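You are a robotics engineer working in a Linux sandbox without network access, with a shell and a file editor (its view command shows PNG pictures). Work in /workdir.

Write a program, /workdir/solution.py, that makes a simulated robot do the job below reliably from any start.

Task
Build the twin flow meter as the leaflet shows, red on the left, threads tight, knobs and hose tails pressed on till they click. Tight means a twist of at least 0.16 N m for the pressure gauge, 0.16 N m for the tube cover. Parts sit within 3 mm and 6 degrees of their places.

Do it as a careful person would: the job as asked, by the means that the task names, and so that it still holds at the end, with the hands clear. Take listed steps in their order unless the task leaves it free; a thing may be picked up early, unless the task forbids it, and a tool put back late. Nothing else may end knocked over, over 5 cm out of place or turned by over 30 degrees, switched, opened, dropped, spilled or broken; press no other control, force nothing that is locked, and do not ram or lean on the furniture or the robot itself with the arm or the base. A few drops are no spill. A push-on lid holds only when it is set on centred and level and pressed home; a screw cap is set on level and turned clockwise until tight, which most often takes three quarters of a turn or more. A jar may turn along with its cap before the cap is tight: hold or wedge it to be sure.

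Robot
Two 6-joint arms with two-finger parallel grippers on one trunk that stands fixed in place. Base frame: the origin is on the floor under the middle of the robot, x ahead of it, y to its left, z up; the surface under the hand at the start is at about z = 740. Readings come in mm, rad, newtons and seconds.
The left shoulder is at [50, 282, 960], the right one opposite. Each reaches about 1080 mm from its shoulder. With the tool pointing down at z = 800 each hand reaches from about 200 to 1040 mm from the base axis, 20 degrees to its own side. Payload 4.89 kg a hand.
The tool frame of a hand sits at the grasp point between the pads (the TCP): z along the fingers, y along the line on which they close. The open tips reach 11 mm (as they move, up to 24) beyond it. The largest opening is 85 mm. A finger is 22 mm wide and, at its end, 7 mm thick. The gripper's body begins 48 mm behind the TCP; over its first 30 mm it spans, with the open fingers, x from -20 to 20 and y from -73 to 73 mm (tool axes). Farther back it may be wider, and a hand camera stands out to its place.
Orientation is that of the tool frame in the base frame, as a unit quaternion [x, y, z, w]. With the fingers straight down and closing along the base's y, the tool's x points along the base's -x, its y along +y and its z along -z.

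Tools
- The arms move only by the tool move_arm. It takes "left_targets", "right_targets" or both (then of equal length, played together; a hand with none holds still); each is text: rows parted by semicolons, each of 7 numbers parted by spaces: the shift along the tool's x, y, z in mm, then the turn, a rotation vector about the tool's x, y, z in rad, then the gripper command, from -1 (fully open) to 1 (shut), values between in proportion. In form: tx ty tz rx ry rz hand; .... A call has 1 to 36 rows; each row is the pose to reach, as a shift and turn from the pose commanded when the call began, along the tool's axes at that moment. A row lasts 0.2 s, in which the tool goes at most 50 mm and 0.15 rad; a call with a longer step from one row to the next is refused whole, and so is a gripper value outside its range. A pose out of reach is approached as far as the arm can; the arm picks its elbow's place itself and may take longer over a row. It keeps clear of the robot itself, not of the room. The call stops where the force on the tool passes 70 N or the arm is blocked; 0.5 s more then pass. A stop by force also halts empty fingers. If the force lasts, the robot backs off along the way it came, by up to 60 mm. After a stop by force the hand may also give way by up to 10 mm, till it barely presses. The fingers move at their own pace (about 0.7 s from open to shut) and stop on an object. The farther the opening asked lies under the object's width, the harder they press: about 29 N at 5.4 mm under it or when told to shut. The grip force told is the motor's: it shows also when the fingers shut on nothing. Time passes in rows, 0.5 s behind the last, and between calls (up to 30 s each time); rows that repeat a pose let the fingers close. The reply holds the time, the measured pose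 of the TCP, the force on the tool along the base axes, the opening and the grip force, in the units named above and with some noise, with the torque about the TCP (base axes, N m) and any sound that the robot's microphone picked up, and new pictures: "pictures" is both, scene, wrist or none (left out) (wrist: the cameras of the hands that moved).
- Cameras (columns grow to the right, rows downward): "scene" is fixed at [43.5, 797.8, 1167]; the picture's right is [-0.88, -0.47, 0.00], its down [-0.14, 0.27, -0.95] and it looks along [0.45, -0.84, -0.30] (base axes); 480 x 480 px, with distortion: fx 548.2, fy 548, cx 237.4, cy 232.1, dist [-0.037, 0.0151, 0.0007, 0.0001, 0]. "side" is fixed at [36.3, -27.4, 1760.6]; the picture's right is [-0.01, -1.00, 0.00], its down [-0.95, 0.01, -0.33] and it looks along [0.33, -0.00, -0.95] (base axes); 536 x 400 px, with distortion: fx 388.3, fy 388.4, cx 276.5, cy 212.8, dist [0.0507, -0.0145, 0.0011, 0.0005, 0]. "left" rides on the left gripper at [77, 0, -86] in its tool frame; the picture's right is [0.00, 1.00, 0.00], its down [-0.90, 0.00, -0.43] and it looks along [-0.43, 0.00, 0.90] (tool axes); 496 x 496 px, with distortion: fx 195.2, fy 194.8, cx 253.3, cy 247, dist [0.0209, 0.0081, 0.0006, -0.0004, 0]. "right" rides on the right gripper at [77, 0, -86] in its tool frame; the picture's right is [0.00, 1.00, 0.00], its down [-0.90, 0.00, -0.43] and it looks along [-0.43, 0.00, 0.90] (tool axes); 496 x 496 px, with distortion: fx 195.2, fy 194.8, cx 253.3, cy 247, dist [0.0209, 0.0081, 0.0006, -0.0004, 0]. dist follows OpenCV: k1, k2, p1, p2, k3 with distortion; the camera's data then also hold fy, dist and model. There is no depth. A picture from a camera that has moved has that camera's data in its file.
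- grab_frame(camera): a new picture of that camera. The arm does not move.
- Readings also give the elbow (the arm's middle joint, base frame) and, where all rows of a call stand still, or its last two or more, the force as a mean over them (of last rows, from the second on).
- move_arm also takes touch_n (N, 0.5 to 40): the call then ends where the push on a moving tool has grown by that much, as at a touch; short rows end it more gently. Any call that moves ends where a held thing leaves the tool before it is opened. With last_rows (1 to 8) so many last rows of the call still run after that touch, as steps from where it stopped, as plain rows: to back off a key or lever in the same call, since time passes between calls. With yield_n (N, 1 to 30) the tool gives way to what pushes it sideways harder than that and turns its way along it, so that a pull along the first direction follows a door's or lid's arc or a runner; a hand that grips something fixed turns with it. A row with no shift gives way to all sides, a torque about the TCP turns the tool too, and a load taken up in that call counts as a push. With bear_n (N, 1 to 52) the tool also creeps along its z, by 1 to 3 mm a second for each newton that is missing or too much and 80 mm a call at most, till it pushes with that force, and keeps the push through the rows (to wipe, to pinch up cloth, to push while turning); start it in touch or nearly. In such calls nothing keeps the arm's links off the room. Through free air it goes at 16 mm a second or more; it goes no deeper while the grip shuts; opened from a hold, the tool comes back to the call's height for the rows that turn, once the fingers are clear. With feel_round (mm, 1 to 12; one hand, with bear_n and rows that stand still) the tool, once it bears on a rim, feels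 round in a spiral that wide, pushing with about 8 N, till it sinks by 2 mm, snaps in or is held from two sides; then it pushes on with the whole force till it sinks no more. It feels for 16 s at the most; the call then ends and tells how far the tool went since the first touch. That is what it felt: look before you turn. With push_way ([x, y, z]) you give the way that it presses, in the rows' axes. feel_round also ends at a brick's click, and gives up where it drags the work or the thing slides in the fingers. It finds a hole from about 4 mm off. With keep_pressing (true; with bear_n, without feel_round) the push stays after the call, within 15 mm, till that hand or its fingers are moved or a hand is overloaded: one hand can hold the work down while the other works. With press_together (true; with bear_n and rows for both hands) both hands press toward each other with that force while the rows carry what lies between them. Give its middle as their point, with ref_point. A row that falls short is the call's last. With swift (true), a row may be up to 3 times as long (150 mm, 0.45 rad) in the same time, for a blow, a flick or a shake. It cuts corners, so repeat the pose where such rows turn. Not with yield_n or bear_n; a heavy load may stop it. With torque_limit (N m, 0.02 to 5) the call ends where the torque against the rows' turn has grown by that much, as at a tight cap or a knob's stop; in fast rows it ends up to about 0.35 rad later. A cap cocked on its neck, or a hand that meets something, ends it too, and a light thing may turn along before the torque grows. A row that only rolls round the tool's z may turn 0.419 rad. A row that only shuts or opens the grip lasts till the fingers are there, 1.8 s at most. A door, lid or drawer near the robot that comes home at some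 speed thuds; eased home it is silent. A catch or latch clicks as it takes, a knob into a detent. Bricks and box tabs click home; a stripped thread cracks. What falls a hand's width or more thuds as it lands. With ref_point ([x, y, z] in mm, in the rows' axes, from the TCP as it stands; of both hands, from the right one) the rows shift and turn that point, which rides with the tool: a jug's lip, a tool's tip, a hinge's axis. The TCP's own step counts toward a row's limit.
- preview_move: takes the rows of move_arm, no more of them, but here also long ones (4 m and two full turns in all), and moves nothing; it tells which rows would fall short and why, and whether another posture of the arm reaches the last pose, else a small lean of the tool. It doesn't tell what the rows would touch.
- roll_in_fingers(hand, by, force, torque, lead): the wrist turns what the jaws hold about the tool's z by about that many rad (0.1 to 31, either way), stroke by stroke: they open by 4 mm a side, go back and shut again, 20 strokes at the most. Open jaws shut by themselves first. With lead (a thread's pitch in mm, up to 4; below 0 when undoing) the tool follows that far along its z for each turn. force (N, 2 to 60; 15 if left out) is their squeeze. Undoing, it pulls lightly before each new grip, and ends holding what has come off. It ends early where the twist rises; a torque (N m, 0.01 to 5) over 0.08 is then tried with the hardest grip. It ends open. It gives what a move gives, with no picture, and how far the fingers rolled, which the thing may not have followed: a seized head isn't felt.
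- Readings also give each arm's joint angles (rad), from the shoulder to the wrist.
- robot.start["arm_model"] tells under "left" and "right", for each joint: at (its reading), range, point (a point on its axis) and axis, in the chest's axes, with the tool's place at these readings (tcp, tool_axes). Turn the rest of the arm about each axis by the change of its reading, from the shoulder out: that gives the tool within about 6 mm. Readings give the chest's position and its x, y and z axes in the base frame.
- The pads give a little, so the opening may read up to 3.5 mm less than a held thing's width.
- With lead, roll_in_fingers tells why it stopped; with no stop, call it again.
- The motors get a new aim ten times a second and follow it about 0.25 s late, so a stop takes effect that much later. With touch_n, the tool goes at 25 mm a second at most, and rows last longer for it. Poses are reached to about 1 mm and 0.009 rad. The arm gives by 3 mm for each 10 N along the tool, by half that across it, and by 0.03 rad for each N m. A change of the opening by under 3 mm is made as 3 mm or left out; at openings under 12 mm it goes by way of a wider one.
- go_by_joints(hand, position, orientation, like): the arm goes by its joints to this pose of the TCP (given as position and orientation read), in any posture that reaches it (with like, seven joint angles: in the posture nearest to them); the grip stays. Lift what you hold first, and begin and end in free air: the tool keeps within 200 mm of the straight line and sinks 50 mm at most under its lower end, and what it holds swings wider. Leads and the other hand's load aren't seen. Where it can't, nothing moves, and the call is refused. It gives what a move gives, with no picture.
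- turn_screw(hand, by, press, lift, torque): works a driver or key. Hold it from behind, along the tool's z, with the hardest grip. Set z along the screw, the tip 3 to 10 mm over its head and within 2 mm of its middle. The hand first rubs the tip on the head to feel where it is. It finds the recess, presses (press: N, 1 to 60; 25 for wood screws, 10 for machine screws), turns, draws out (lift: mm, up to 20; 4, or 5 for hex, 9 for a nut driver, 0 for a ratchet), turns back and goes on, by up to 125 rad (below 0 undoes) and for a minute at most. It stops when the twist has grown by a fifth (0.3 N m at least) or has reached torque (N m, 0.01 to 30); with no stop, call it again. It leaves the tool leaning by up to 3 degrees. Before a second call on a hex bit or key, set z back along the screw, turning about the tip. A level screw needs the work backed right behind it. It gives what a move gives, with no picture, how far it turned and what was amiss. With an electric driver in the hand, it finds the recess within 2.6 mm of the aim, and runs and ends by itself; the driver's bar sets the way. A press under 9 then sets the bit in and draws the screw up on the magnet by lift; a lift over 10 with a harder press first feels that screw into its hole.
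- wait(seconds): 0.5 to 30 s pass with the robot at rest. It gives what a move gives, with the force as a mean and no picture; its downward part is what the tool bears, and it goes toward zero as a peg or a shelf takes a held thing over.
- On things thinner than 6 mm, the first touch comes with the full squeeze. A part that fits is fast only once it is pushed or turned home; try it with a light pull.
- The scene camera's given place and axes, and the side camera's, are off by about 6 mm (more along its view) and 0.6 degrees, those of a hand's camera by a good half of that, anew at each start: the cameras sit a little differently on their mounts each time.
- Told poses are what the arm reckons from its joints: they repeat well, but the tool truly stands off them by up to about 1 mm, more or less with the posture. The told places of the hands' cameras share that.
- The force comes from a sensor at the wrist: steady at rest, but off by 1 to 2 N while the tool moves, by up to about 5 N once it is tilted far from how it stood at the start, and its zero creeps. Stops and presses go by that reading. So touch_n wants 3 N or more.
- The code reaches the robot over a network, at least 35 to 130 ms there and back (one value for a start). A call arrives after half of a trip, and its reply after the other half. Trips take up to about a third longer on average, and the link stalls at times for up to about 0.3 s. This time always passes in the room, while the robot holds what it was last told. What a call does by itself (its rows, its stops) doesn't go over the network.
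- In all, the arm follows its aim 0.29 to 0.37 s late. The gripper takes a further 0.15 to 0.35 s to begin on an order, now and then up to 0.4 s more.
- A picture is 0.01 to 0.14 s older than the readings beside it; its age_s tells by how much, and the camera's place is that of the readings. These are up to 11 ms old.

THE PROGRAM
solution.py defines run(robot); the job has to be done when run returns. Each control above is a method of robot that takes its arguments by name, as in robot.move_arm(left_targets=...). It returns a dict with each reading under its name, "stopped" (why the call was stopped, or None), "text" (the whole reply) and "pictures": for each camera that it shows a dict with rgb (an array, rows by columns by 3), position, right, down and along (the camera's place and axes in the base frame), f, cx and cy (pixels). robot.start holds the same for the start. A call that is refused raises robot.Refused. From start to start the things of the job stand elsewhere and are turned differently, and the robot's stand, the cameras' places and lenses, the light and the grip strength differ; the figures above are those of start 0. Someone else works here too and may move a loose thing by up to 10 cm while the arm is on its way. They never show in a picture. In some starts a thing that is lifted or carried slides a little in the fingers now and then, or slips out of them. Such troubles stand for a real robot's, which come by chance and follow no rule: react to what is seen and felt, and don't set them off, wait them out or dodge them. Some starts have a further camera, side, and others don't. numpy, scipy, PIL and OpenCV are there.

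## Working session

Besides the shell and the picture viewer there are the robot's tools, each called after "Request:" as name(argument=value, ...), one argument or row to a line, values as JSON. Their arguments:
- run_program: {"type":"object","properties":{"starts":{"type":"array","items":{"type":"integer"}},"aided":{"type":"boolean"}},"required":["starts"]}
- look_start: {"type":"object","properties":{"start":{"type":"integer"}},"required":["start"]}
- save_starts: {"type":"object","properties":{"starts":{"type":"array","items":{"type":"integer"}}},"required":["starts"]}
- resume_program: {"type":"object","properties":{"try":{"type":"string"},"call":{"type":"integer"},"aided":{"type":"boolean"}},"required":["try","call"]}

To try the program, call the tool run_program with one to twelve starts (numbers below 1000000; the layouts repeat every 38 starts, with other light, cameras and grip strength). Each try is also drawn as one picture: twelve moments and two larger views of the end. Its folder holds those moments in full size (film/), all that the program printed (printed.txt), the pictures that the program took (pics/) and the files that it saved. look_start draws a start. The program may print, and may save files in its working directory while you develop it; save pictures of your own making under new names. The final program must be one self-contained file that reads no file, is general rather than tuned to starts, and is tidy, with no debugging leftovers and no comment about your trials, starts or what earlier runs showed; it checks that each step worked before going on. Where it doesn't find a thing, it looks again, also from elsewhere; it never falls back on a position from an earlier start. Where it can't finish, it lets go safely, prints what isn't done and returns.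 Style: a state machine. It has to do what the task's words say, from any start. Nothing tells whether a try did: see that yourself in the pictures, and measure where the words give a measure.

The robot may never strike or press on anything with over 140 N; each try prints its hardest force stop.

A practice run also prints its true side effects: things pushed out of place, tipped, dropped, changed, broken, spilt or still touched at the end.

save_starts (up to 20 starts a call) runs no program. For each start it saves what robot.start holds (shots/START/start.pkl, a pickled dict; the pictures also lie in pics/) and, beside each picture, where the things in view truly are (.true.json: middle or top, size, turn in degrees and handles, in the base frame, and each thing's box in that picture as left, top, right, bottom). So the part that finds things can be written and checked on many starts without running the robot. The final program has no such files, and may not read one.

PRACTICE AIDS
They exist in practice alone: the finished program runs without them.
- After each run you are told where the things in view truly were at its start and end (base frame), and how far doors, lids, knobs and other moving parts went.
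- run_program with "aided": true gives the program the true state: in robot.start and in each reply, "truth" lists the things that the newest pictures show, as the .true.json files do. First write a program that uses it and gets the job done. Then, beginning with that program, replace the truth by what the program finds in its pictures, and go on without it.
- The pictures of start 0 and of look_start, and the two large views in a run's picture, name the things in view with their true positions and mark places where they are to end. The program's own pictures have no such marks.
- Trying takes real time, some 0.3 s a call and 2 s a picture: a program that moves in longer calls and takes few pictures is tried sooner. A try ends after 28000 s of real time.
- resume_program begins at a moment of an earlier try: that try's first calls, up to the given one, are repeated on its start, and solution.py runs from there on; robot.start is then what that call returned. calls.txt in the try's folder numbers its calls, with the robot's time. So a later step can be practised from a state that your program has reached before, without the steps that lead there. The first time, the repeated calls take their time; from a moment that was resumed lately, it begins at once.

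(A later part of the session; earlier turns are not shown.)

```bash
cd /workdir && sed -n 1,310p src/h_job.py
```

```text
# --------------------------------------------------------------------------
# The job
# --------------------------------------------------------------------------

TABLE_HEIGHT = 740.0
OVERVIEWS = [(430, 0, 1050), (560, 0, 1050), (430, 150, 1000), (430, -150, 1000)]
SURVEYS = [((45, 195), (180, 60, -60, -180)), ((15, 105, 180), (130, 20, -90, -200)), ((70, 160), (220, 110, 0, -140))]
MOST_TROUBLES = 10       # for one step
EASY_GRASP = 70.0        # cost above which it may pay to clear the way first
TOUCH = 4.0
PRESSES = (26.0, 36.0)
TIGHT = 0.25             # N m
THREAD_LEAD = 0.21       # mm for each rad
LEAST_TURN = 14.0        # before which a thread cannot be home


class State(Enum):
    FIND_BLOCK = auto()
    SURVEY = auto()
    CALIBRATE = auto()
    MAP = auto()
    CHOOSE = auto()
    INSPECT = auto()
    PICK = auto()
    HAND_OVER = auto()
    SET_DOWN = auto()
    SEAT = auto()
    PRESS = auto()
    SCREW = auto()
    RELEASE = auto()
    CHECK = auto()
    PUSH = auto()
    REGRASP = auto()
    RECOVER = auto()
    GIVE_UP = auto()
    FINISH = auto()
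    DONE = auto()


AFTER_PICK = {Purpose.SEAT: State.SEAT, Purpose.PASS_ON: State.HAND_OVER, Purpose.MOVE: State.SET_DOWN}
AFTER_SEAT = {Fastening.PRESS: State.PRESS, Fastening.SCREW: State.SCREW,
              Fastening.STAND: State.RELEASE, Fastening.DROP: State.RELEASE}


class Offer(NamedTuple):
    cost: float
    part: Part
    hand: Hand


@dataclass
class Progress:
    """How the present step stands."""
    troubles: int = 0
    cleared: int = 0         # parts that were taken out of the way
    misses: int = 0          # of the seat, with the present grasp
    shunned: tuple = ()      # hands and orientations that failed
    entered: bool = False
    fastened: bool = False
    clicks: int = 0
    turned: float = 0


class Job:
    """The state machine. Each state is the method of its name, which gives the next state or raises Trouble."""

    def __init__(self, robot):
        self.arms = Arms(robot)
        self.steps = list(STEPS)
        self.progress = Progress()
        self.bench = self.middle = self.hand = self.part = self.grasp = None
        self.views, self.surveys, self.lost = [], 0, True

    @property
    def step(self):
        return self.steps[0]

    def run(self):
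        state = State.FIND_BLOCK
        while state is not State.DONE:
            try:
                state = getattr(self, state.name.lower())()
            except Trouble as trouble:
                print(f"{state.name.lower()}: {trouble}")
                self.progress.troubles += 1
                self.lost |= isinstance(trouble, Lost)
                if state in (State.GIVE_UP, State.FINISH):
                    state = State.FINISH if state is State.GIVE_UP else State.DONE
                else:
                    state = State.RECOVER if self.progress.troubles <= MOST_TROUBLES else State.GIVE_UP
        print("Not done: " + ", ".join(map(str, self.steps)) if self.steps else "The flow meter is built.")

    # ---- getting about

    def floor(self):
        return self.bench.transit_floor() if self.bench else TABLE_HEIGHT + MAT_HEIGHT + TALLEST_NEIGHBOUR + 20

    def send(self, goals, gap=None):
        self.arms.travel({hand: self.arms.route(hand, goal, self.floor(), gap) for hand, goal in goals.items()})

    def look_with_both(self, place):
        hands = sorted(self.arms.hands, key=lambda hand: hand.pose.place[1] * hand.side)
        self.send({hand: Pose(place + 150 * hand.side * LEFT, downward()) for hand in hands},
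                  None if self.carrier() else FULLY_OPEN)
        return [self.arms.look(hand) for hand in hands]

    def carrier(self):
        return next((hand for hand in self.arms.hands if hand.load), None)

    def parks(self, idle, place):
        """Where an idle hand may wait while the other one works at a place: out to the side, or far ahead."""
        aside = np.array([self.middle[0] + 130, 600 * idle.side, 1000])
        ahead = np.array([min(self.middle[0] + 290, 620), 246 * idle.side, 1074])
        near_base = norm((place * idle.mirror - ARM_BASE)[:2]) < 340
        return [aside] * (not near_base) + [ahead] * bool(near_base or norm((place - ahead)[:2]) > 280)

    def make_way(self, hand, place):
        idle = self.arms.other(hand)
        parks = self.parks(idle, place)
        if all(norm(park - idle.pose.place) > 20 for park in parks):
            if all(norm(park - parks[0]) > 0 for park in self.parks(idle, hand.pose.place)):
                between = np.array([self.middle[0], 60 * hand.side, max(hand.pose.place[2], self.floor() + 40)])
                self.send({hand: hand.rolled(between, hand.pose.axes[:, 2], hand.roll(hand.pose))})
            self.send({idle: Pose(parks[0], downward())})

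    def bring(self, goal, gap=None):
        """Brings the working hand to a pose: straight if that is close by, else over the top of everything."""
        hand = self.hand
        if norm(goal.place - hand.pose.place) < 15 and angle_between(goal.axes, hand.pose.axes) < 0.3:
            self.arms.glide(hand, goal, gap)
        else:
            self.make_way(hand, goal.place)
            self.send({hand: goal}, gap)

    def reachable(self, hand, *poses):
        """Whether the robot says that the hand can get to the first pose and on to the others."""
        path = self.arms.route(hand, poses[0], self.floor()) + [(pose, hand.gap) for pose in poses[1:]]
        return not self.arms.falls_short(hand, path)

    def rise(self, hand, distance=25):
        self.arms.glide(hand, hand.pose.shifted(UP * distance), step=12)

    def withdraw(self, hand):
        """Takes a hand slowly out from between things: an empty one backward first, and then straight up."""
        backed = hand.pose.backed(40)
        if not hand.load and hand.reaches(backed.shifted(UP * 60)) and backed.place[2] < self.floor() + 200:
            self.arms.glide(hand, backed, step=12)
        if (lift := self.floor() + hand.hang(hand.pose.axes) - hand.pose.place[2]) > 0:
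            self.rise(hand, lift)

    # ---- getting to know the bench

    def find_block(self):
        height = self.bench.block.place[2] if self.bench else TABLE_HEIGHT + MAT_HEIGHT + BLOCK_HEIGHT
        for place in OVERVIEWS:
            self.views = self.look_with_both(np.array(place, float))
            fit = max((search_block(view, height) for view in self.views), key=lambda fit: fit.quality)
            if fit.quality > 0.55:
                if self.bench:
                    self.bench.block = block_pose(np.array([*fit.state[:2], height, fit.state[3]]))
                else:
                    self.middle = np.array([*fit.state[:2], height])
                return self.carry_on() if self.carrier() or self.progress.entered else State.SURVEY
        raise Trouble("the block is not to be seen")

    def survey(self):
        xs, ys = SURVEYS[self.surveys % len(SURVEYS)]
        self.surveys += 1
        for row, x in enumerate(xs):
            for y in ys[::(-1) ** row]:
                place = self.middle + (x, y, 160)
                if all(hand.reaches(Pose(place + 150 * hand.side * LEFT, downward())) for hand in self.arms.hands):
                    self.views += self.look_with_both(place)
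        return State.MAP if self.bench else State.CALIBRATE

    def calibrate(self):
        """Each hand looks at the block from two sides and touches its top, which fixes its camera's place."""
        states = []
        for hand in self.arms.hands:
            self.hand, pair = hand, []
            for degrees in (180 - 150 * hand.side, 180):
                self.bring(Pose(self.middle + (-10, 0, 105), downward(degrees)))
                pair.append(self.arms.look(hand))
            self.views += pair
            views = [view for view in self.views if view.hand is hand]
            fit = calibrate(hand, views, guess_mount(hand, pair, self.middle[2]), 10)
            if fit.quality < 0.7:
                raise Trouble("the views of the block disagree")
            above = Pose(block_pose(fit.state).to_base((*FLAT_SPOT, tip_length(0) + 18)), downward())
            self.arms.glide(hand, above, gap=0, step=20)
            if not self.arms.glide(hand, above.shifted(-UP * 34), step=4, touch_n=TOUCH):
                raise Trouble("the block's top was not felt")
            fit.state[2] = hand.pose.place[2] - tip_length(0)
            self.rise(hand)
            states.append(calibrate(hand, views, fit.state, 0.01).state)
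        if norm(states[0] - states[1]) > 4.5:
            raise Trouble("the hands disagree on the block's place")
        block = block_pose(np.mean(states, axis=0))
        self.bench = Bench(block, find_mat(self.views, block))
        self.middle = self.bench.mat.to_base((-40, 0, BLOCK_HEIGHT))
        return State.MAP

    def map(self):
        self.bench.find_parts(self.views, [step.kind for step in self.steps])
        self.bench.map_clutter(self.views)
        self.lost = False
        return State.CHOOSE

    def locate_block(self, view):
        """Brings the block's pose up to date from a close view."""
        start, height = block_state(self.bench.block), self.bench.block.place[2]
        fit = fit_edges([view], block_outline, start, (3, 3, 0.01, 2), (5, 3, 2, 1.5))
        if fit.quality < 0.7:
            starts = start + lattice((-8, 0, 8), (-8, 0, 8), [0]).reshape(-1, 3) @ np.eye(3, 4)
            starts = [*starts, [*search_block(view, height).state[:2], height, start[3]]]
            wide = max((fit_edges([view], block_outline, start, (8, 8, 0.01, 8), (10, 7, 5, 3, 2, 1.5)) for start in starts),
                       key=lambda fit: fit.quality)
            fit = wide if wide.quality > max(fit.quality + 0.1, 0.65) else fit
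        if fit.quality < 0.5:
            raise Lost("the block is not where it was")
        self.bench.block = block_pose(fit.state)

    # ---- fetching a part

    def free_grasps(self, bench, hand, part):
        for grasp in itertools.islice(ranked_grasps(bench, hand, part), 400):
            if not any(hand is other and angle_between(grasp.pose.axes, axes) < 0.2
                       for other, axes in self.progress.shunned):
                yield grasp

    def shun(self, hand, grasp):
        self.progress.shunned += ((hand, grasp.pose.axes),)

    def plan(self, hand, part):
        """The best grasp that the arm can get to, if there is one."""
        for grasp in itertools.islice(self.free_grasps(self.bench, hand, part), 15):
            self.make_way(hand, grasp.pose.place)
            if self.reachable(hand, grasp.pose.backed(grasp.standoff), grasp.pose):
                return grasp
            self.shun(hand, grasp)
        return None

    def offers(self, bench, parts):
        """What it costs each hand to take each of these parts, the cheapest first."""
        offers = []
        for part, hand in itertools.product(parts, self.arms.hands):
            if grasp := next(self.free_grasps(bench, hand, part), None):
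                across = max(-part.middle[1] * hand.side, 0)
                offers.append(Offer(grasp.cost + 0.03 * across + 2 * (hand is not self.hand), part, hand))
        return sorted(offers, key=lambda offer: offer.cost)

    def obstacles(self, parts, cost):
        """Offers for the loose part whose removal would ease the taking of these parts most, if that pays."""
        best, least = [], cost - 15
        for other in self.bench.loose:
            if near := [part for part in parts if other not in parts and other.distance(part.middle) < 100]:
                eased, offers = self.offers(self.bench.without(other), near), self.offers(self.bench, [other])
                if eased and offers and (total := eased[0].cost + 0.3 * offers[0].cost) < least:
                    best, least = offers, total
        return best

    def choose(self):
        """Settles on the part, the hand and the grasp for the next step, or on a part to be cleared away first."""
        if not self.steps:
            return State.FINISH
        if self.lost:
            return State.FIND_BLOCK
        parts = [part for part in self.bench.loose if part.kind is self.step.kind]
        offers = self.offers(self.bench, parts)
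        cost = offers[0].cost if offers else math.inf
        if cost > EASY_GRASP and self.progress.cleared < 3:
            offers = self.obstacles(parts, cost) + offers
        for _, part, hand in offers:
            if grasp := self.plan(hand, part):
                self.part, self.hand, self.grasp = part, hand, grasp
                return State.INSPECT
        self.progress.shunned = ()
        raise Lost(f"found no {self.step.kind.name} that can be taken")

    def inspect(self):
        """Looks at the part from both sides and from just above the grasp."""
        hand, grasp, fresh = self.hand, self.grasp, []
        axes = frame(-UP, grasp.pose.axes[:, 0])
        above = np.array([*self.part.middle[:2], self.floor() + 25])
        solids = self.bench.solids(above)
        lookouts = [Pose(above + axes @ offset, axes) for offset in
                    ((-25, 70, 0), (-25, -70, 0), (-80, 0, 0), (30, 40, 0), (30, -40, 0), (-30, 0, 0))]
        for pose in lookouts:
            if (len(fresh) < 2 and arm_strain(hand, pose) < math.inf
                    and crowding(solids, pose.to_base(hand_points(round(grasp.gap)))) < 3 and self.reachable(hand, pose)):
                self.send({hand: pose}, grasp.gap)
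                fresh.append(self.arms.look(hand))
        part = self.part
        if not fresh or quality_of(fit_part(part, fresh), fresh) > 0.7 * part.kind.least_quality:
            self.send({hand: grasp.pose.backed(grasp.standoff)}, grasp.gap)
            self.part = self.bench.look_closer(part, fresh + [self.arms.look(hand)])
        if self.part in (part, None):
            self.shun(hand, grasp)
            raise Lost(f"the {part.kind.name} is not where it was")
        self.grasp = self.plan(hand, self.part)
        if self.grasp and self.grasp.purpose is Purpose.PASS_ON and self.part.kind is FILTER:
            self.peer()
            self.grasp = self.plan(hand, self.part)
        return State.PICK if self.grasp else State.CHOOSE

    def peer(self):
        """Takes very close looks at a lying filter, whose foot is told from its top only by a chamfer."""
        evidence = 0
        for pose in itertools.islice(peering_poses(self.bench, self.hand, self.part.middle), 6):
            if abs(evidence) < 0.06 and self.reachable(self.hand, pose):
```

```bash
cd /workdir && sed -n 311,620p src/h_job.py
```

```text
                self.bring(pose, 0)
                view = self.arms.look(self.hand)
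                seen = fit_part(self.part, [view], (3, 3, 1), (1, 10))
                evidence += sharpness(seen, view) - sharpness(seen.flipped(), view)
        if evidence < 0:
            self.part.turn_round()

    def close_on(self, part, width):
        """Shuts the fingers, and makes sure that they hold something of that width."""
        hand = self.hand
        self.arms.grip(hand, 0)
        if not -4 < hand.width - width < 3:
            self.arms.grip(hand, width + 10)
            raise Lost(f"the fingers did not shut on the {part.kind.name}")
        load = part.held_in(hand.pose)
        if abs(load.axis[1]) < 0.7:
            axis = unit(load.axis * [1, 0, 1])
            load = Part(part.kind, load.middle * [1, 0, 1] - axis * part.kind.length / 2, axis)
        hand.load = load
        self.progress.misses = 0

    def holds(self, hand):
        return hand.load is not None and hand.width > 3

    def pick(self):
        hand, grasp = self.hand, self.grasp
        self.bring(grasp.pose.backed(grasp.standoff), grasp.gap)
        self.shun(hand, grasp)
        self.arms.glide(hand, grasp.pose, step=5, touch_n=TOUCH)
        if norm(hand.pose.place - grasp.pose.place) > 2.5:
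            raise Trouble("the fingers met something on the way in")
        self.close_on(grasp.part, grasp.width)
        self.bench.loose.remove(self.part)
        self.rise(hand, 30)
        if not self.holds(hand):
            raise Lost(f"the {self.part.kind.name} slipped away")
        self.progress.shunned = ()
        if self.part.kind is not self.step.kind:
            self.progress.cleared += 1
            return State.SET_DOWN
        return AFTER_PICK[grasp.purpose]

    def hand_over(self):
        """Holds the part out with its top toward the other hand, which takes it from that end."""
        giver, taker = self.hand, self.arms.other(self.hand)
        down, toward = unit(-giver.side * LEFT - UP), unit(-giver.side * LEFT + UP)
        meeting = np.array([np.clip(self.middle[0] + 60, 420, 500), 0, self.floor() + 60])
        self.send({giver: Pose(meeting, frame(toward, down) @ frame(giver.load.axis, UP).T)})
        if not self.holds(giver):
            raise Lost(f"the {giver.load.kind.name} slipped away")
        part, kind = giver.load.carried_to(giver.pose), giver.load.kind
        for tips in np.arange(kind.end_grip, kind.length - 5, 0.5):
            width = 2 * kind.radii(np.arange(tips, kind.length)).max()
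            pose = Pose(part.at(tips + tip_length(width)), frame(-part.axis, -AHEAD))
            points = np.vstack([pose.to_base(hand_points(round(gap))) for gap in (width, width + 14)])
            if hand_distance(giver.pose, giver.width, points).min() > 2:
                break
        else:
            return State.SET_DOWN
        self.hand = taker
        self.send({taker: pose.backed(90)}, width + 14)
        self.arms.glide(taker, pose.backed(kind.length - tips + 6), step=25)
        if self.arms.glide(taker, pose, step=4, touch_n=TOUCH):
            if norm(taker.pose.place - pose.place) > 3.5:
                raise Trouble("the hands met on the way in")
            self.arms.glide(taker, taker.pose.backed(1))
        self.close_on(part, width)
        self.arms.grip(giver, giver.width + 12)
        giver.load = None
        self.arms.glide(giver, giver.pose.backed(70), step=20)
        return State.SEAT

    def hover(self, targets, clearance):
        """Brings the load to some way above the best target that the arm can get to."""
        hand = self.hand
        for pose in itertools.islice(ranked_placements(self.bench, hand, targets), 15):
            self.make_way(hand, pose.place)
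            if self.reachable(hand, pose.shifted(UP * clearance), pose):
                self.bring(pose.shifted(UP * clearance))
                if not self.holds(hand):
                    raise Lost(f"the {hand.load.kind.name} slipped away")
                return pose
        raise Trouble(f"found no way to put the {hand.load.kind.name} down")

    def set_down(self):
        """Puts the load on a free spot of the mat, from where it can be taken in a better way."""
        hand = self.hand
        pose = self.hover(free_spots(self.bench, hand.load.kind, hand.holds_top(), self.part.middle), 15)
        self.arms.glide(hand, pose.shifted(-UP * 5), step=3, touch_n=TOUCH)
        self.bench.loose.append(hand.load.carried_to(pose))
        self.let_go(hand)
        return State.CHOOSE

    def let_go(self, hand):
        self.arms.grip(hand, hand.width + 12)
        hand.load = None
        self.rise(hand, 35)

    # ---- mounting a part

    def hover_over(self, x, y, lowest, height):
        foot = self.bench.block.to_base((x, y, lowest))
        self.hover([(0, foot, frame(UP, heading(degrees))) for degrees in range(0, 360, 15)], height - lowest)

    def foot_height(self):
        return self.bench.block.to_local(self.hand.pose.to_base(self.hand.load.foot))[2]

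    def move_foot(self, point, **options):
        """Stands the load upright with its foot at a point of the block's frame."""
        hand = self.hand
        axes = turn(np.cross(hand.pose.axes @ hand.load.axis, UP)) @ hand.pose.axes
        return self.arms.glide(hand, Pose(self.bench.block.to_base(point) - axes @ hand.load.foot, axes), **options)

    def sound(self):
        """Stands the load on the block's top for a moment, which tells how far it sticks out."""
        hand = self.hand
        self.hover_over(*FLAT_SPOT, 0, 15)
        if not self.move_foot((*FLAT_SPOT, -12), step=3, touch_n=TOUCH):
            raise Trouble("the block's top was not felt")
        hand.load.foot = hand.load.foot - self.foot_height() * hand.pose.axes[2]

    def seat(self):
        """Lowers the load into its seat, feeling round for the way in if it lands on the rim."""
        hand, step, progress = self.hand, self.step, self.progress
        if progress.misses:
            self.sound()
        self.hover_over(step.x, step.y, step.entered, step.approach)
        progress.misses += 1
        self.locate_block(self.arms.look(hand))
        progress.clicks = self.arms.clicks
        if step.approach > step.rim + 20:
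            self.move_foot((step.x, step.y, step.approach - 5))
            self.move_foot((step.x, step.y, step.rim + 10), step=5, touch_n=TOUCH)
            self.locate_block(self.arms.look(hand))
        aim = np.array([step.x, step.y, 0]) + 1.3 * (progress.misses > 2) * heading(140 * progress.misses)
        self.move_foot(aim + UP * (step.rim + 5))
        depth, halfway = step.entered - 3 * (step.fastening is not Fastening.DROP), (step.rim + step.entered) / 2
        self.move_foot(aim + UP * depth, step=2.5, touch_n=TOUCH)
        if halfway < self.foot_height() < step.rim + 3 and step.rim < 50:
            self.move_foot(aim + UP * depth, step=2, touch_n=2 * TOUCH)
            if self.foot_height() > halfway:
                self.arms.play({hand: [(hand.pose, 0)] * 2}, bear_n=8, feel_round=4, push_way=list(-hand.pose.axes[2]))
        if not self.holds(hand):
            raise Lost(f"the {step} slipped away")
        if self.foot_height() > halfway:
            raise Trouble(f"the {step} did not go in")
        progress.entered, progress.turned = True, 0
        self.bench.mounted.append(step.part(step.home))
        astray = norm(self.bench.block.to_local(hand.pose.to_base(hand.load.foot))[:2] - (step.x, step.y)) > 2
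        if step.fastening is Fastening.SCREW and (astray or degrees_between(hand.pose.axes[:, 2], -UP) > 3):
            return State.RELEASE
        progress.fastened = step.fastening in (Fastening.STAND, Fastening.DROP)
        return AFTER_SEAT[step.fastening]

    def press(self):
        for force in PRESSES:
            if self.arms.clicks == self.progress.clicks:
                self.arms.glide(self.hand, self.hand.pose.shifted(-UP * 28), step=2, touch_n=force)
        self.progress.fastened = self.arms.clicks > self.progress.clicks
        return State.RELEASE

    def push(self):
        """Feels with shut fingers whether a part that gave no click is home, and pushes on its top if not."""
        hand, step, clicks = self.hand, self.step, self.arms.clicks
        home = hand.rolled(self.bench.block.to_base((step.x, step.y, step.home + step.kind.length + tip_length(0))), -UP, 0)
        self.bring(home.backed(25), 0)
        if self.arms.glide(hand, home.shifted(-UP * 4), step=3, touch_n=TOUCH):
            if hand.pose.place[2] > home.place[2] + 2:
                self.arms.glide(hand, hand.pose.shifted(-UP * 28), step=2, touch_n=PRESSES[-1])
                self.progress.fastened = self.arms.clicks > clicks
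            else:
                self.progress.fastened = True
        self.rise(hand)
        return State.CHECK

    def over_thread(self):
        """The step's part where its thread has it, the pose that holds it with the wrist wound back, and its width."""
        step, kind = self.step, self.step.kind
        part = step.part(max(step.entered - THREAD_LEAD * self.progress.turned, step.home)).carried_to(self.bench.block)
        width = 2 * kind.radii(np.arange(kind.end_grip, kind.length)).max()
        place = part.at(kind.end_grip + tip_length(width))
        return part, self.hand.rolled(place, -UP, (ROLL_LIMIT - 0.05) * self.hand.side), width

    def regrasp(self):
        """Brings the open fingers down round a part that stands in its thread."""
        _, pose, width = self.over_thread()
        self.bring(pose.backed(self.step.kind.length - self.step.kind.end_grip + 12), width + 12)
        if self.arms.glide(self.hand, pose, step=5, touch_n=TOUCH):
            raise Trouble("the fingers met something on the way in")
        return State.SCREW

    def screw(self):
        """One stroke of the wrist; where the twist rises, it goes on in small steps till the part is tight."""
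        hand, progress = self.hand, self.progress
        if progress.turned > 3 * LEAST_TURN:
            progress.turned = LEAST_TURN
            raise Trouble(f"the {self.step} does not get tight")
        part, pose, width = self.over_thread()
        if hand.gap == 0:
            self.arms.grip(hand, hand.width + 10)
        self.arms.swing(hand, pose, hand.gap)
        rest_force, rest_twist = hand.force, hand.torque[2]
        self.close_on(part, width)
        progress.turned += hand.turn_in_store()
        resisted = self.arms.twist(hand, hand.turn_in_store(), THREAD_LEAD, torque_limit=0.1)
        while resisted and not (strained := norm((hand.force - rest_force)[:2]) > 9) and hand.turn_in_store() > 0.1:
            if (twist := hand.torque[2] - rest_twist) >= TIGHT:
                progress.turned -= hand.turn_in_store()
                if progress.turned < LEAST_TURN:
                    self.arms.twist(hand, -min(1.5, 2 * ROLL_LIMIT - hand.turn_in_store()))
                    raise Trouble(f"the {self.step} jams in its thread")
                progress.fastened = True
                return State.RELEASE
            self.arms.twist(hand, 0.05 if twist > 0.15 else 0.1)
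        progress.turned -= hand.turn_in_store()
        return State.RELEASE if resisted and strained else State.SCREW

    def release(self):
        self.let_go(self.hand)
        return State.CHECK

    def look_at_seat(self, roll):
        """A view from aslant, or from straight above if the part is dropped into a bore."""
        hand, step = self.hand, self.step
        seat = self.bench.block.to_base((step.x, step.y, max(step.entered + step.kind.length, 62) + 40))
        pose = hand.rolled(seat, -UP, roll)
        if step.fastening is Fastening.DROP:
            pose = pose.shifted(-CAMERA_PLACE[0] * pose.axes[:, 0])
        if norm((hand.pose.place - seat)[:2]) > 100:
            self.bring(pose, FULLY_OPEN)
        else:
            self.arms.swing(hand, pose, FULLY_OPEN)
        view = self.arms.look(hand)
        self.locate_block(view)
        return view

    def check(self):
        """Looks whether the part is in its seat, from a second side if need be, and whether it is home."""
        step, progress = self.step, self.progress
        first = np.clip(self.hand.roll(self.hand.pose), -2, 2)
        for roll in (first, first - math.copysign(1.8, first)):
            view = self.look_at_seat(roll)
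            if is_seated(step, self.bench.block, view):
                break
        else:
            progress.entered = progress.fastened = False
            self.bench.mounted.pop()
            raise Lost(f"the {step} is not in its seat")
        if not progress.fastened:
            progress.troubles += 1
            if progress.troubles > MOST_TROUBLES:
                return State.GIVE_UP
            return State.PUSH if step.fastening is Fastening.PRESS else State.REGRASP
        self.steps.pop(0)
        self.progress = Progress()
        return State.CHOOSE

    # ---- trouble, and the end

    def carry_on(self):
        """The state that follows from where the step's part is: in its seat, in a hand or on the bench."""
        if self.progress.entered:
            return State.CHECK
        if not self.carrier():
            return State.CHOOSE
        self.hand = self.carrier()
        load = self.hand.load
        fits = load.kind is self.step.kind and degrees_between(load.axis, -UP) < load.kind.most_lean + 1
        return State.SEAT if fits and self.progress.misses < 5 else State.SET_DOWN

    def recover(self):
        """Opens fingers that hold nothing or a seated part, gets the working hand clear, and goes on."""
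        for hand in self.arms.hands:
            if self.progress.entered or not self.holds(hand):
                hand.load = None
                if hand.gap == 0:
                    self.arms.grip(hand, hand.width + 12)
        if self.hand:
            self.withdraw(self.hand)
        return State.FIND_BLOCK if self.lost else self.carry_on()

    def give_up(self):
        for hand in self.arms.hands:
            if self.holds(hand):
                self.hand = hand
                if self.progress.entered:
                    self.let_go(hand)
                else:
                    self.set_down()
        return State.FINISH

    def finish(self):
        """Takes both hands away."""
        for hand in self.arms.hands if self.middle is not None else ():
            self.send({hand: Pose(np.array([self.middle[0] + 130, 450 * hand.side, 1020]), downward())})
        return State.DONE


def run(robot):
    Job(robot).run()
```

```bash
cd /workdir && cat dev/trace.py dev/snap.py dev/lg.sh dev/ed.py dev/t_choose.py dev/x_resume.py dev/tape.py dev/try.sh dev/build.sh; ls runs | tail -30; df -h . | tail -1
```

```text
# ---- development tracer (not part of the final file)
import pickle as _pickle, time as _time, traceback as _tb
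_NAMES={'pressure gauge':GAUGE,'tube cover':COVER,'red valve knob':RED_KNOB,'green valve knob':GREEN_KNOB,'flow tube':TUBE,'hose tail':TAIL,'sintered filter':FILTER,'red float':RED_FLOAT,'green float':GREEN_FLOAT}
def _r(v,n=1): return np.round(np.asarray(v,float),n).tolist()
def _pp(p): return p and (p.kind.name,p.foot.copy(),p.axis.copy(),float(p.quality))
def _snap(j,state):
    b=j.bench
    return dict(state=state,step=len(STEPS)-len(j.steps),hands={h.name:(h.mount.copy(),_pp(h.load)) for h in j.arms.hands},block=b and block_state(b.block),mat=b and tuple(b.mat),
        loose=b and [_pp(p) for p in b.loose],part=_pp(j.part),entered=j.progress.entered,fastened=j.progress.fastened)
class _Spy:
    def __init__(s,robot):
        s.robot=robot; s.start=robot.start; s.Refused=robot.Refused; s.log=open('log.txt','w',buffering=1); s.tape=open('tape.pkl','wb'); s.n=0; s.t=0; s.truth=[]; s.shots=0; s.state=None
        s.keep('start',{},robot.start)
    def say(s,*a): print(*a,file=s.log)
    def keep(s,name,kw,r):
        r=dict(r); j=s.__dict__.get('job')
        if name=='grab_frame' and j: r['snap']=_snap(j,s.state)
        r['pictures']={k:dict(p,rgb=cv2.imencode('.png',p['rgb'][:376])[1]) for k,p in (r.get('pictures') or {}).items() if name!='start'}
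        _pickle.dump((name,kw,r),s.tape); s.tape.flush()
    def __getattr__(s,name):
        def call(**kw):
            s.n+=1
            try: r=getattr(s.robot,name)(**kw)
            except s.Refused as e: s.say('    REFUSED',name,e); s.keep(name,kw,{'refused':str(e)}); raise
            s.keep(name,kw,r); s.t=r.get('time_s',s.t)
            if name=='grab_frame': s.truth=r.get('truth',[]); s.shots+=1
            if name=='preview_move' and 'fall short' in r['text']: s.say('    #%d preview:'%s.n,r['text'][r['text'].index('fall short')-15:][:200].replace('\n',' '))
            if name=='move_arm':
                o={k:v for k,v in kw.items() if 'targets' not in k and k not in('swift','push_way')}
                notes=[l[:110] for l in r['text'].splitlines() if l.startswith(('heard','stopped')) or 'went since' in l or 'out of reach' in l]
                notes=[l.replace('the force on the tool changed by as much as was asked','touch').split('; the comm')[0] for l in notes]
                for h in ('left','right'):
                    if h+'_targets' in kw:
                        s.say('    #%d %.1f %s%d %s w%.1f F%s Tz%.2f'%(s.n,s.t,h[0],kw[h+'_targets'].count(';')+1,_r(r[h+'_position']),r[h+'_width'],_r(r[h+'_contact_force'],0),r[h+'_wrist_torque'][2]),o or '',*notes)
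            return r
        return call
    def err(s,p):
        T=[t for t in s.truth if _NAMES.get(t['name']) is p.kind]
        if not T: return 'no truth'
        t=min(T,key=lambda t:norm(p.middle-t['centre'])); return 'err%s lean %.0f/%s'%(_r(p.middle-t['centre']),p.lean,t['tilt'])
def _wrap(obj,name,after):
    f=getattr(obj,name)
    def g(*a,**k):
        r=f(*a,**k); after(r,*a); return r
    setattr(obj,name,g)
def run(robot):
    global is_seated,sharpness
    spy=_Spy(robot); job=Job(spy); spy.job=job; say=spy.say; depth=[0]
    def traced(state,f):
        def g():
            if depth[0]: return f()
            say('%s %s #%d t%.0f pic%d %s'%(state.name,job.step if job.steps else '',spy.n,spy.t,spy.shots,job.hand.name if job.hand else '')); depth[0]=1; spy.state=state.name
            try: return f()
            except Trouble as e: say('  TROUBLE',e); raise
            except Exception: say(_tb.format_exc()); raise
            finally: depth[0]=0
        return g
    def grasp(g): return g and '%s c%.0f tilt%.0f w%.0f+%.0f'%(g.purpose.name,g.cost,degrees_between(g.pose.axes[:,2],-UP),g.width,g.gap-g.width)
    _wrap(job,'map',lambda r:say('  block',_r(block_state(job.bench.block)),'found',[(p.kind.name,_r(p.middle-job.middle,0),round(p.lean),round(float(p.quality),2)) for p in job.bench.loose]))
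    _wrap(job,'choose',lambda r:job.steps and say('  chose',job.hand.name,grasp(job.grasp),_r(job.part.middle-job.middle,0)))
    _wrap(job,'inspect',lambda r:say('  seen q%.2f'%job.part.quality,spy.err(job.part),grasp(job.grasp)))
    _wrap(job,'locate_block',lambda r,v:say('  block',_r(block_state(job.bench.block)[[0,1,3]]),'q%.2f'%fit_edges([v],block_outline,block_state(job.bench.block),(.01,)*4,(1.5,)).quality))
    _wrap(job,'locate_block',lambda r,v:job.hand.load and spy.state=='SEAT' and say('  load',spy.err(job.hand.load.carried_to(job.hand.pose))))
    old=sharpness
    def sharpness(part,view):
        r=old(part,view); say('  sharp %.3f'%r); return r
    old2=is_seated
    def is_seated(step,block,view):
        r=old2(step,block,view); say('  seated',r,spy.err(step.part(step.home).carried_to(block))); return r
    for st in State:
        if st is not State.DONE: setattr(job,st.name.lower(),traced(st,getattr(job,st.name.lower())))
    if 'SETUP' in globals(): SETUP(job)
    job.run(); say('END t%.0f'%spy.t,'left to do',len(job.steps))
"""Rebuild views / parts from a tape's snapshots with the present program."""
import sys; sys.path.insert(0,'/workdir/dev')
from tape import *
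import main as M
from main import *
KINDS={k.name:k for k in (RED_KNOB,GREEN_KNOB,RED_FLOAT,GREEN_FLOAT,FILTER,TAIL,GAUGE,TUBE,COVER)}
TN={'pressure gauge':GAUGE,'tube cover':COVER,'red valve knob':RED_KNOB,'green valve knob':GREEN_KNOB,'flow tube':TUBE,'hose tail':TAIL,'sintered filter':FILTER,'red float':RED_FLOAT,'green float':GREEN_FLOAT}
def P(t): return t and Part(KINDS[t[0]],t[1].copy(),t[2].copy(),t[3])
def r1(v,n=1): return np.round(np.asarray(v,float),n).tolist()
_C={}
def cast_of(T,hn):
    key=(T[0][2]['left_position'][0],T[0][2]['right_position'][0],len(T),hn)
    if key not in _C:
        h=Hand(hn,1 if hn=='left' else -1)
        for i in [i for i in range(len(T)) if T[i][0]=='grab_frame' and T[i][1]['camera']==hn][:14]:
            j=i
            while hn+'_position' not in T[j][2]: j-=1
            h.read(T[j][2]); View(h,decoded(T[i][2])['pictures'][hn])
        _C[key]=np.median(h.casts,0)
    return _C[key]
def at(T,i,mount=None):
    "hand, view, snap, truth of the grab_frame call i"
    name,kw,r=T[i]; s=r['snap']; hn=kw['camera']; h=Hand(hn,1 if hn=='left' else -1)
    j=i
    while hn+'_position' not in T[j][2]: j-=1
    h.read(T[j][2]); h.mount=s['hands'][hn][0] if mount is None else mount; h.load=P(s['hands'][hn][1])
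    h.casts=[cast_of(T,hn)]*3
    return h,View(h,decoded(r)['pictures'][hn]),s,r.get('truth',[])
def bench_of(s):
    b=Bench(block_pose(s['block']),Pose(*s['mat'])); b.loose=[P(p) for p in s['loose']]; b.mounted=[st.part(st.home) for st in STEPS[:s['step']]]; return b
def true_of(p,truth):
    L=[t for t in truth if TN.get(t['name']) is p.kind]
    return min(L,key=lambda t:norm(p.middle-t['centre'])) if L else None
def overlay(view,parts,centre,half=45,scale=4,text='',extra=None):
    c=view.project(np.array(centre,float)); x0,y0=np.round(c-half).astype(int)
    im=cv2.warpAffine(np.clip(view.image,0,255).astype(np.uint8),np.float32([[scale,0,-x0*scale+(scale-1)/2],[0,scale,-y0*scale+(scale-1)/2]]),(2*half*scale,)*2,flags=cv2.INTER_CUBIC)[:,:,::-1].copy()
    def dot(px,col):
        for u,v in px: cv2.circle(im,(int((u-x0)*scale+(scale-1)/2),int((v-y0)*scale+(scale-1)/2)),1,col,-1)
    for p,col in zip(parts,((255,0,255),(0,255,255),(255,255,0))):
        o=part_outline(p,view); dot(view.project(o.points[o.weights>0.05]),col)
    if extra is not None: dot(view.project(extra),(0,0,255))
    cv2.putText(im,text,(3,14),0,.45,(255,255,255),1); return im
def save(ims,cols=4,name='/tmp/s.png'):
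    ims=list(ims)
    while len(ims)%cols and len(ims)>cols: ims.append(ims[0]*0)
    cv2.imwrite(name,np.vstack([np.hstack(ims[i:i+cols]) for i in range(0,len(ims),cols)]))
#!/bin/bash
# lg.sh RUN_start : log without move lines, one line per state
grep -v '^    #' /workdir/runs/$1/log.txt | sed 's/np.float64//g' | awk '/^[A-Z]/{printf "\n%s",$0; next}{printf " |%s",$0}' | sed 's/  */ /g' | cut -c1-${2:-260}
def sub(path, old, new):
    path='/workdir/src/'+path if not path.startswith('/') else path
    s=open(path).read(); assert s.count(old)==1,(path,old,s.count(old)); open(path,'w').write(s.replace(old,new))
def between(path, a, b, new):
    "replace from a up to (not including) b; b None = to the end"
    path='/workdir/src/'+path if not path.startswith('/') else path
    s=open(path).read(); assert s.count(a)==1,(path,a,s.count(a)); i=s.index(a); j=s.index(b,i+1) if b else len(s)
    open(path,'w').write(s[:i]+new+s[j:])
"""offers / obstacles for every step of a taped layout, as if earlier steps were done"""
import sys,time; sys.path.insert(0,'/workdir/dev')
from surveys import *
class R: pass
def plan(run):
    V,b,things=survey(run); b.map_clutter(V); T=load(run); r=R(); r.start=T[0][2]; job=Job(r); job.bench=b; job.middle=b.mat.to_base((-40,0,36)); out=[]
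    for st in STEPS:
        job.steps=STEPS[STEPS.index(st):]; t=time.time()
        for k in range(3):
            parts=[p for p in b.loose if p.kind is st.kind]; offers=job.offers(b,parts); cost=offers[0].cost if offers else math.inf
            ob=job.obstacles(parts,cost) if cost>EASY_GRASP else []
            if ob: out.append('[clear %s %.0f for %.0f]'%(ob[0].part.kind.name,ob[0].cost,cost)); b.loose.remove(ob[0].part); moved=ob[0].part; sp=min(free_spots(b,moved.kind,moved.lean<45,moved.middle),key=lambda s:s[0]); b.loose.append(Part(moved.kind,sp[1],sp[2][:,2])); continue
            break
        if offers:
            g=next(job.free_grasps(b,offers[0].hand,offers[0].part)); b.loose.remove(offers[0].part)
            if cost>45: out.append('%s %s c%.0f t%.0f'%(st,g.purpose.name,cost,degrees_between(g.pose.axes[:,2],-UP)))
        else: out.append('%s NONE'%(st,))
        b.mounted.append(st.part(st.home))
    print(run,int(run.split('start')[1])%38,'; '.join(out),flush=True)
for run in sys.argv[1:]: plan(run)

def _restore(job,run,call,state,hand=None,**progress):
    "dev only: take up the state of a taped run at a call"
    snap=None; mounts={}
    with open(f'/workdir/runs/{run}/tape.pkl','rb') as f:
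        for i in range(call+1):
            name,kw,r=_pickle.load(f)
            if 'snap' in r:
                snap=r['snap']
                if i<60:
                    h=getattr(job.arms,kw['camera']); im=cv2.imdecode(r['pictures'][h.name]['rgb'],1); h.casts.append(colour_cast(np.float32(im[:200]).reshape(-1,3)[::7]))
    K={k.name:k for k in _NAMES.values()}; P=lambda t:t and Part(K[t[0]],t[1].copy(),t[2].copy(),t[3])
    b=job.bench=Bench(block_pose(snap['block']),Pose(*snap['mat'])); b.loose=[P(p) for p in snap['loose']]
    job.middle=b.mat.to_base((-40,0,BLOCK_HEIGHT)); job.steps=list(STEPS[snap['step']:]); job.lost=False; job.part=P(snap['part'])
    for k,v in progress.items(): setattr(job.progress,k,v)
    b.mounted=[s.part(s.home) for s in STEPS[:snap['step']+job.progress.entered]]
    for h in job.arms.hands:
        h.mount=snap['hands'][h.name][0]; h.load=P(snap['hands'][h.name][1]); h.gap=0 if h.load else h.width
    job.hand=hand and getattr(job.arms,hand)
    first=job.find_block
    def once():
        job.find_block=first
        return state() if callable(state) else state
    job.find_block=once
"""Load a run's tape: list of (name, kwargs, reply) with pictures decoded lazily."""
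import pickle, cv2, numpy as np, sys
sys.path.insert(0,'/workdir/dev')
def load(run):
    out=[]
    with open(f'/workdir/runs/{run}/tape.pkl','rb') as f:
        while True:
            try: out.append(pickle.load(f))
            except (EOFError,pickle.UnpicklingError): break
    return out
def rgb(p):
    im=cv2.imdecode(p['rgb'],1); full=np.zeros((496,496,3),np.uint8); full[:len(im)]=im; return full
def decoded(r):
    r=dict(r); r['pictures']={k:dict(p,rgb=rgb(p)) for k,p in (r.get('pictures') or {}).items()}; return r
def sheet(run, calls, name='/tmp/s.png', crop=None, scale=1, cols=3):
    T=load(run) if isinstance(run,str) else run; ims=[]
    for c in calls:
        for p in T[c][2]['pictures'].values():
            im=rgb(p)[:376,:,::-1]
            if crop: im=im[crop[1]:crop[3],crop[0]:crop[2]]
            im=cv2.resize(im,None,fx=scale,fy=scale,interpolation=cv2.INTER_CUBIC).copy(); cv2.putText(im,str(c),(3,14),0,.5,(255,0,255),1); ims.append(im)
    while len(ims)%cols and len(ims)>cols: ims.append(ims[0]*0)
    cv2.imwrite(name,np.vstack([np.hstack(ims[i:i+cols]) for i in range(0,len(ims),cols)]))
def shots(T,a,b): return [i for i in range(a,min(b,len(T))) if T[i][0]=='grab_frame']
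#!/bin/bash
# solution.py = program + tracer (+ optional extra file)
cd /workdir && bash dev/build.sh && cat dev/main.py dev/trace.py $1 > solution.py && python3 -c "import solution" && wc -l dev/main.py
#!/bin/bash
cd /workdir && cat src/[a-z]_*.py > dev/main.py && python3 -c "import ast;ast.parse(open('dev/main.py').read())"
012_start7
013_start43
013_start46
013_start47
013_start49
013_start52
013_start55
013_start67
013_start75
014_start107
014_start108
014_start89
014_start92
014_start94
014_start95
014_start96
014_start97
014_start98
014_start99
015_start99
016_start176
016_start177
016_start178
016_start179
016_start180
016_start182
016_start183
016_start185
016_start186
016_start188
/dev/vda        252G  5.3G   76G   7% /
```

```bash
cd /workdir && bash dev/lg.sh 016_start177 330 | tail -45; cat dev/surveys.py
```

```text
SCREW gauge #193 t236 pic51 right
SCREW gauge #197 t246 pic51 right
SCREW gauge #201 t259 pic51 right
SCREW gauge #206 t271 pic51 right
RELEASE gauge #214 t285 pic51 right
CHECK gauge #216 t288 pic51 right | block [368.6, 1.5, 0.2] q0.80 | seated True err[-1.4, 1.5, -0.4] lean 0/0
CHOOSE left flow tube #218 t290 pic52 right | chose right SEAT c3 tilt0 w18+10 [128.0, -110.0, 7.0]
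INSPECT left flow tube #219 t290 pic52 right | seen q0.72 err[-0.7, 1.1, 0.1] lean 0/0 SEAT c3 tilt0 w18+10
PICK left flow tube #228 t296 pic55 right
SEAT left flow tube #232 t303 pic55 right | block [368.6, 1.5, 0.1] q0.71 | load err[-1.0, 0.8, -0.4] lean 0/1
RELEASE left flow tube #237 t310 pic56 right
CHECK left flow tube #239 t313 pic56 right | block [368.6, 1.4, 0.2] q0.73 | seated True err[-1.6, 0.4, 0.1] lean 0/0
CHOOSE right flow tube #241 t315 pic57 right | chose left SEAT c3 tilt0 w18+10 [128.0, 110.0, 7.0]
INSPECT right flow tube #243 t318 pic57 left | seen q0.67 err[-0.3, 0.1, 0.1] lean 0/0 SEAT c3 tilt0 w18+10
PICK right flow tube #252 t324 pic60 left
SEAT right flow tube #256 t330 pic60 left | block [369.3, 0.6, -0.3] q0.85 | load err[-0.5, -0.3, 0.1] lean 0/0
RELEASE right flow tube #261 t338 pic61 left
CHECK right flow tube #263 t341 pic61 left | block [369.2, 0.7, -0.3] q0.83 | seated True err[-0.0, -0.4, 0.1] lean 0/0
CHOOSE left red float #265 t343 pic62 left | chose right MOVE c96 tilt33 w10+10 [-72.0, -214.0, -38.0]
INSPECT left red float #267 t347 pic62 right | seen q0.95 err[-0.5, 0.5, 0.4] lean 71/90 MOVE c109 tilt31 w10+10
PICK left red float #276 t353 pic65 right
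SET_DOWN left red float #280 t360 pic65 right | TROUBLE found no way to put the red float down
RECOVER left red float #280 t360 pic65 right
SET_DOWN left red float #281 t372 pic65 right | TROUBLE found no way to put the red float down
RECOVER left red float #281 t372 pic65 right
SET_DOWN left red float #282 t383 pic65 right | TROUBLE found no way to put the red float down
RECOVER left red float #282 t383 pic65 right
SET_DOWN left red float #283 t393 pic65 right | TROUBLE found no way to put the red float down
RECOVER left red float #283 t393 pic65 right
SET_DOWN left red float #284 t404 pic65 right | TROUBLE found no way to put the red float down
RECOVER left red float #284 t404 pic65 right
SET_DOWN left red float #285 t415 pic65 right | TROUBLE found no way to put the red float down
RECOVER left red float #285 t415 pic65 right
SET_DOWN left red float #286 t426 pic65 right | TROUBLE found no way to put the red float down
RECOVER left red float #286 t426 pic65 right
SET_DOWN left red float #287 t436 pic65 right | TROUBLE found no way to put the red float down
RECOVER left red float #287 t436 pic65 right
SET_DOWN left red float #288 t447 pic65 right | TROUBLE found no way to put the red float down
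RECOVER left red float #288 t447 pic65 right
SET_DOWN left red float #289 t457 pic65 right | TROUBLE found no way to put the red float down
RECOVER left red float #289 t457 pic65 right
SET_DOWN left red float #289 t457 pic65 right | TROUBLE found no way to put the red float down
GIVE_UP left red float #289 t457 pic65 right | TROUBLE found no way to put the red float down
FINISH left red float #289 t457 pic65 right
END t489 left to do 4
"""first survey of a taped run -> views, bench, all true things"""
import sys,os,glob; sys.path.insert(0,'/workdir/dev')
from snap import *
def survey(run):
    T=load(run); S=shots(T,0,99999); k=next(i for i in S if T[i][2]['snap']['block'] is not None and T[i][2]['snap']['state']!='CALIBRATE')
    s=T[k][2]['snap']; hands={}; V=[]; things={}
    for i in S:
        if i>=k: break
        hn=T[i][1]['camera']; h,v,_,tr=at(T,i,s['hands'][hn][0]); v.hand=hands.setdefault(hn,h); V.append(v)
        for t in tr: things[t['name'],tuple(t['centre'])]=t
    return V,bench_of(s),list(things.values())
def picture(b,things,text):
    im=cv2.applyColorMap(np.uint8(np.clip(b.clutter*2.4,0,255)),cv2.COLORMAP_INFERNO); im=cv2.resize(im,None,fx=2,fy=2,interpolation=cv2.INTER_NEAREST)
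    im=np.pad(im,((24,4),(0,0),(0,0)))
    for t in things:
        if 'leaflet' in t['name'] or 'switch' in t['name'] or 'block' in t['name']: continue
        c=(b.mat.to_local(np.array(t['centre']))-b.mat.to_local(b.cells[0,0]))/1.5+1; own=t['name'] in TN
        cv2.circle(im,(int(c[1]),int(c[0])+24),int(max(t['size'][:2])/3),(255,120,0) if own else (0,255,0),1)
        if not own: cv2.putText(im,'%d'%(t['foot_top_z'][1]-750),(int(c[1])-8,int(c[0])+24-int(max(t['size'][:2])/3)-2),0,.33,(255,255,255),1)
    cv2.putText(im,text,(300,12),0,.45,(255,255,255),1); return im
if __name__=='__main__':
    ims=[]
    for run in sys.argv[1:]:
        V,b,things=survey(run); b.map_clutter(V); ims.append(picture(b,things,run))
    save(ims,2)
```

```bash
cd /workdir && for s in 176 179 182 186; do echo == $s; bash dev/lg.sh 016_start$s 200 | grep -B1 -A3 TROUBLE | cut -c1-220; done
```

```text
== 176
CHOOSE left flow tube #247 t331 pic55 left | chose left SEAT c3 tilt0 w18+10 [128.0, 110.0, 7.0]
INSPECT left flow tube #248 t331 pic55 left | TROUBLE the flow tube is not where it was
RECOVER left flow tube #254 t336 pic57 left
FIND_BLOCK left flow tube #255 t337 pic57 left
SURVEY left flow tube #258 t339 pic59 left
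--
CHOOSE right flow tube #315 t406 pic86 left | chose right SEAT c3 tilt0 w18+10 [129.0, -109.0, 7.0]
INSPECT right flow tube #317 t409 pic86 right | TROUBLE the flow tube is not where it was
RECOVER right flow tube #323 t413 pic88 right
FIND_BLOCK right flow tube #324 t415 pic88 right
SURVEY right flow tube #327 t417 pic90 right
--
HAND_OVER right tube cover #483 t604 pic130 left
SEAT right tube cover #490 t619 pic130 right | block [321.6, -50.1, -1.3] q0.84 | load err[-0.2, 0.4, 3.8] lean 0/1 | block [322.0, -50.1, -1.2] q0.86 | load err[-0.7, -0.3, 3.3] lean 0/1 | TROUBLE th
RECOVER right tube cover #499 t630 pic132 right
SEAT right tube cover #500 t633 pic132 right | block [321.6, -50.3, -1.2] q0.85 | load err[-0.4, 0.5, -0.4] lean 0/1 | block [321.9, -50.0, -1.3] q0.85 | load err[0.1, 0.5, -0.7] lean 0/1
SCREW right tube cover #511 t648 pic134 right
== 179
CHOOSE right hose tail #145 t178 pic40 right | chose right SEAT c3 tilt0 w18+10 [128.0, -110.0, 7.0]
INSPECT right hose tail #146 t178 pic40 right | TROUBLE the flow tube is not where it was
RECOVER right hose tail #152 t188 pic42 right
FIND_BLOCK right hose tail #153 t190 pic42 right
SURVEY right hose tail #156 t192 pic44 right
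--
CHOOSE right hose tail #189 t211 pic66 right | chose right SEAT c3 tilt0 w18+10 [128.0, -109.0, 7.0]
INSPECT right hose tail #191 t229 pic66 right | TROUBLE the flow tube is not where it was
RECOVER right hose tail #199 t234 pic69 right
FIND_BLOCK right hose tail #200 t236 pic69 right
SURVEY right hose tail #203 t238 pic71 right
== 182
CHOOSE right hose tail #163 t203 pic43 right | chose right PASS_ON c40 tilt2 w17+10 [60.0, -201.0, -29.0]
INSPECT right hose tail #164 t203 pic43 right | TROUBLE the hose tail is not where it was
RECOVER right hose tail #172 t211 pic46 right
FIND_BLOCK right hose tail #174 t215 pic46 right
SURVEY right hose tail #177 t217 pic48 right
== 186
CHOOSE left hose tail #94 t116 pic32 left | chose right PASS_ON c26 tilt0 w17+10 [19.0, -151.0, -27.0]
INSPECT left hose tail #96 t119 pic32 right | TROUBLE the hose tail is not where it was
RECOVER left hose tail #104 t125 pic35 right
FIND_BLOCK left hose tail #106 t128 pic35 right
SURVEY left hose tail #112 t132 pic39 right
--
HAND_OVER right tube cover #454 t565 pic115 right
SEAT right tube cover #461 t579 pic115 left | block [371.3, 0.3, -0.8] q0.87 | load err[0.4, 0.8, 2.4] lean 0/1 | block [371.6, 0.7, -0.8] q0.90 | load err[-0.1, 0.7, 2.6] lean 0/1 | TROUBLE the right
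RECOVER right tube cover #470 t590 pic117 left
SEAT right tube cover #471 t593 pic117 left | block [371.6, 0.5, -0.8] q0.88 | load err[0.6, 0.3, -1.3] lean 0/1 | block [371.8, 0.7, -0.9] q0.90 | load err[0.4, 0.8, -1.9] lean 0/1
SCREW right tube cover #484 t613 pic119 left
```

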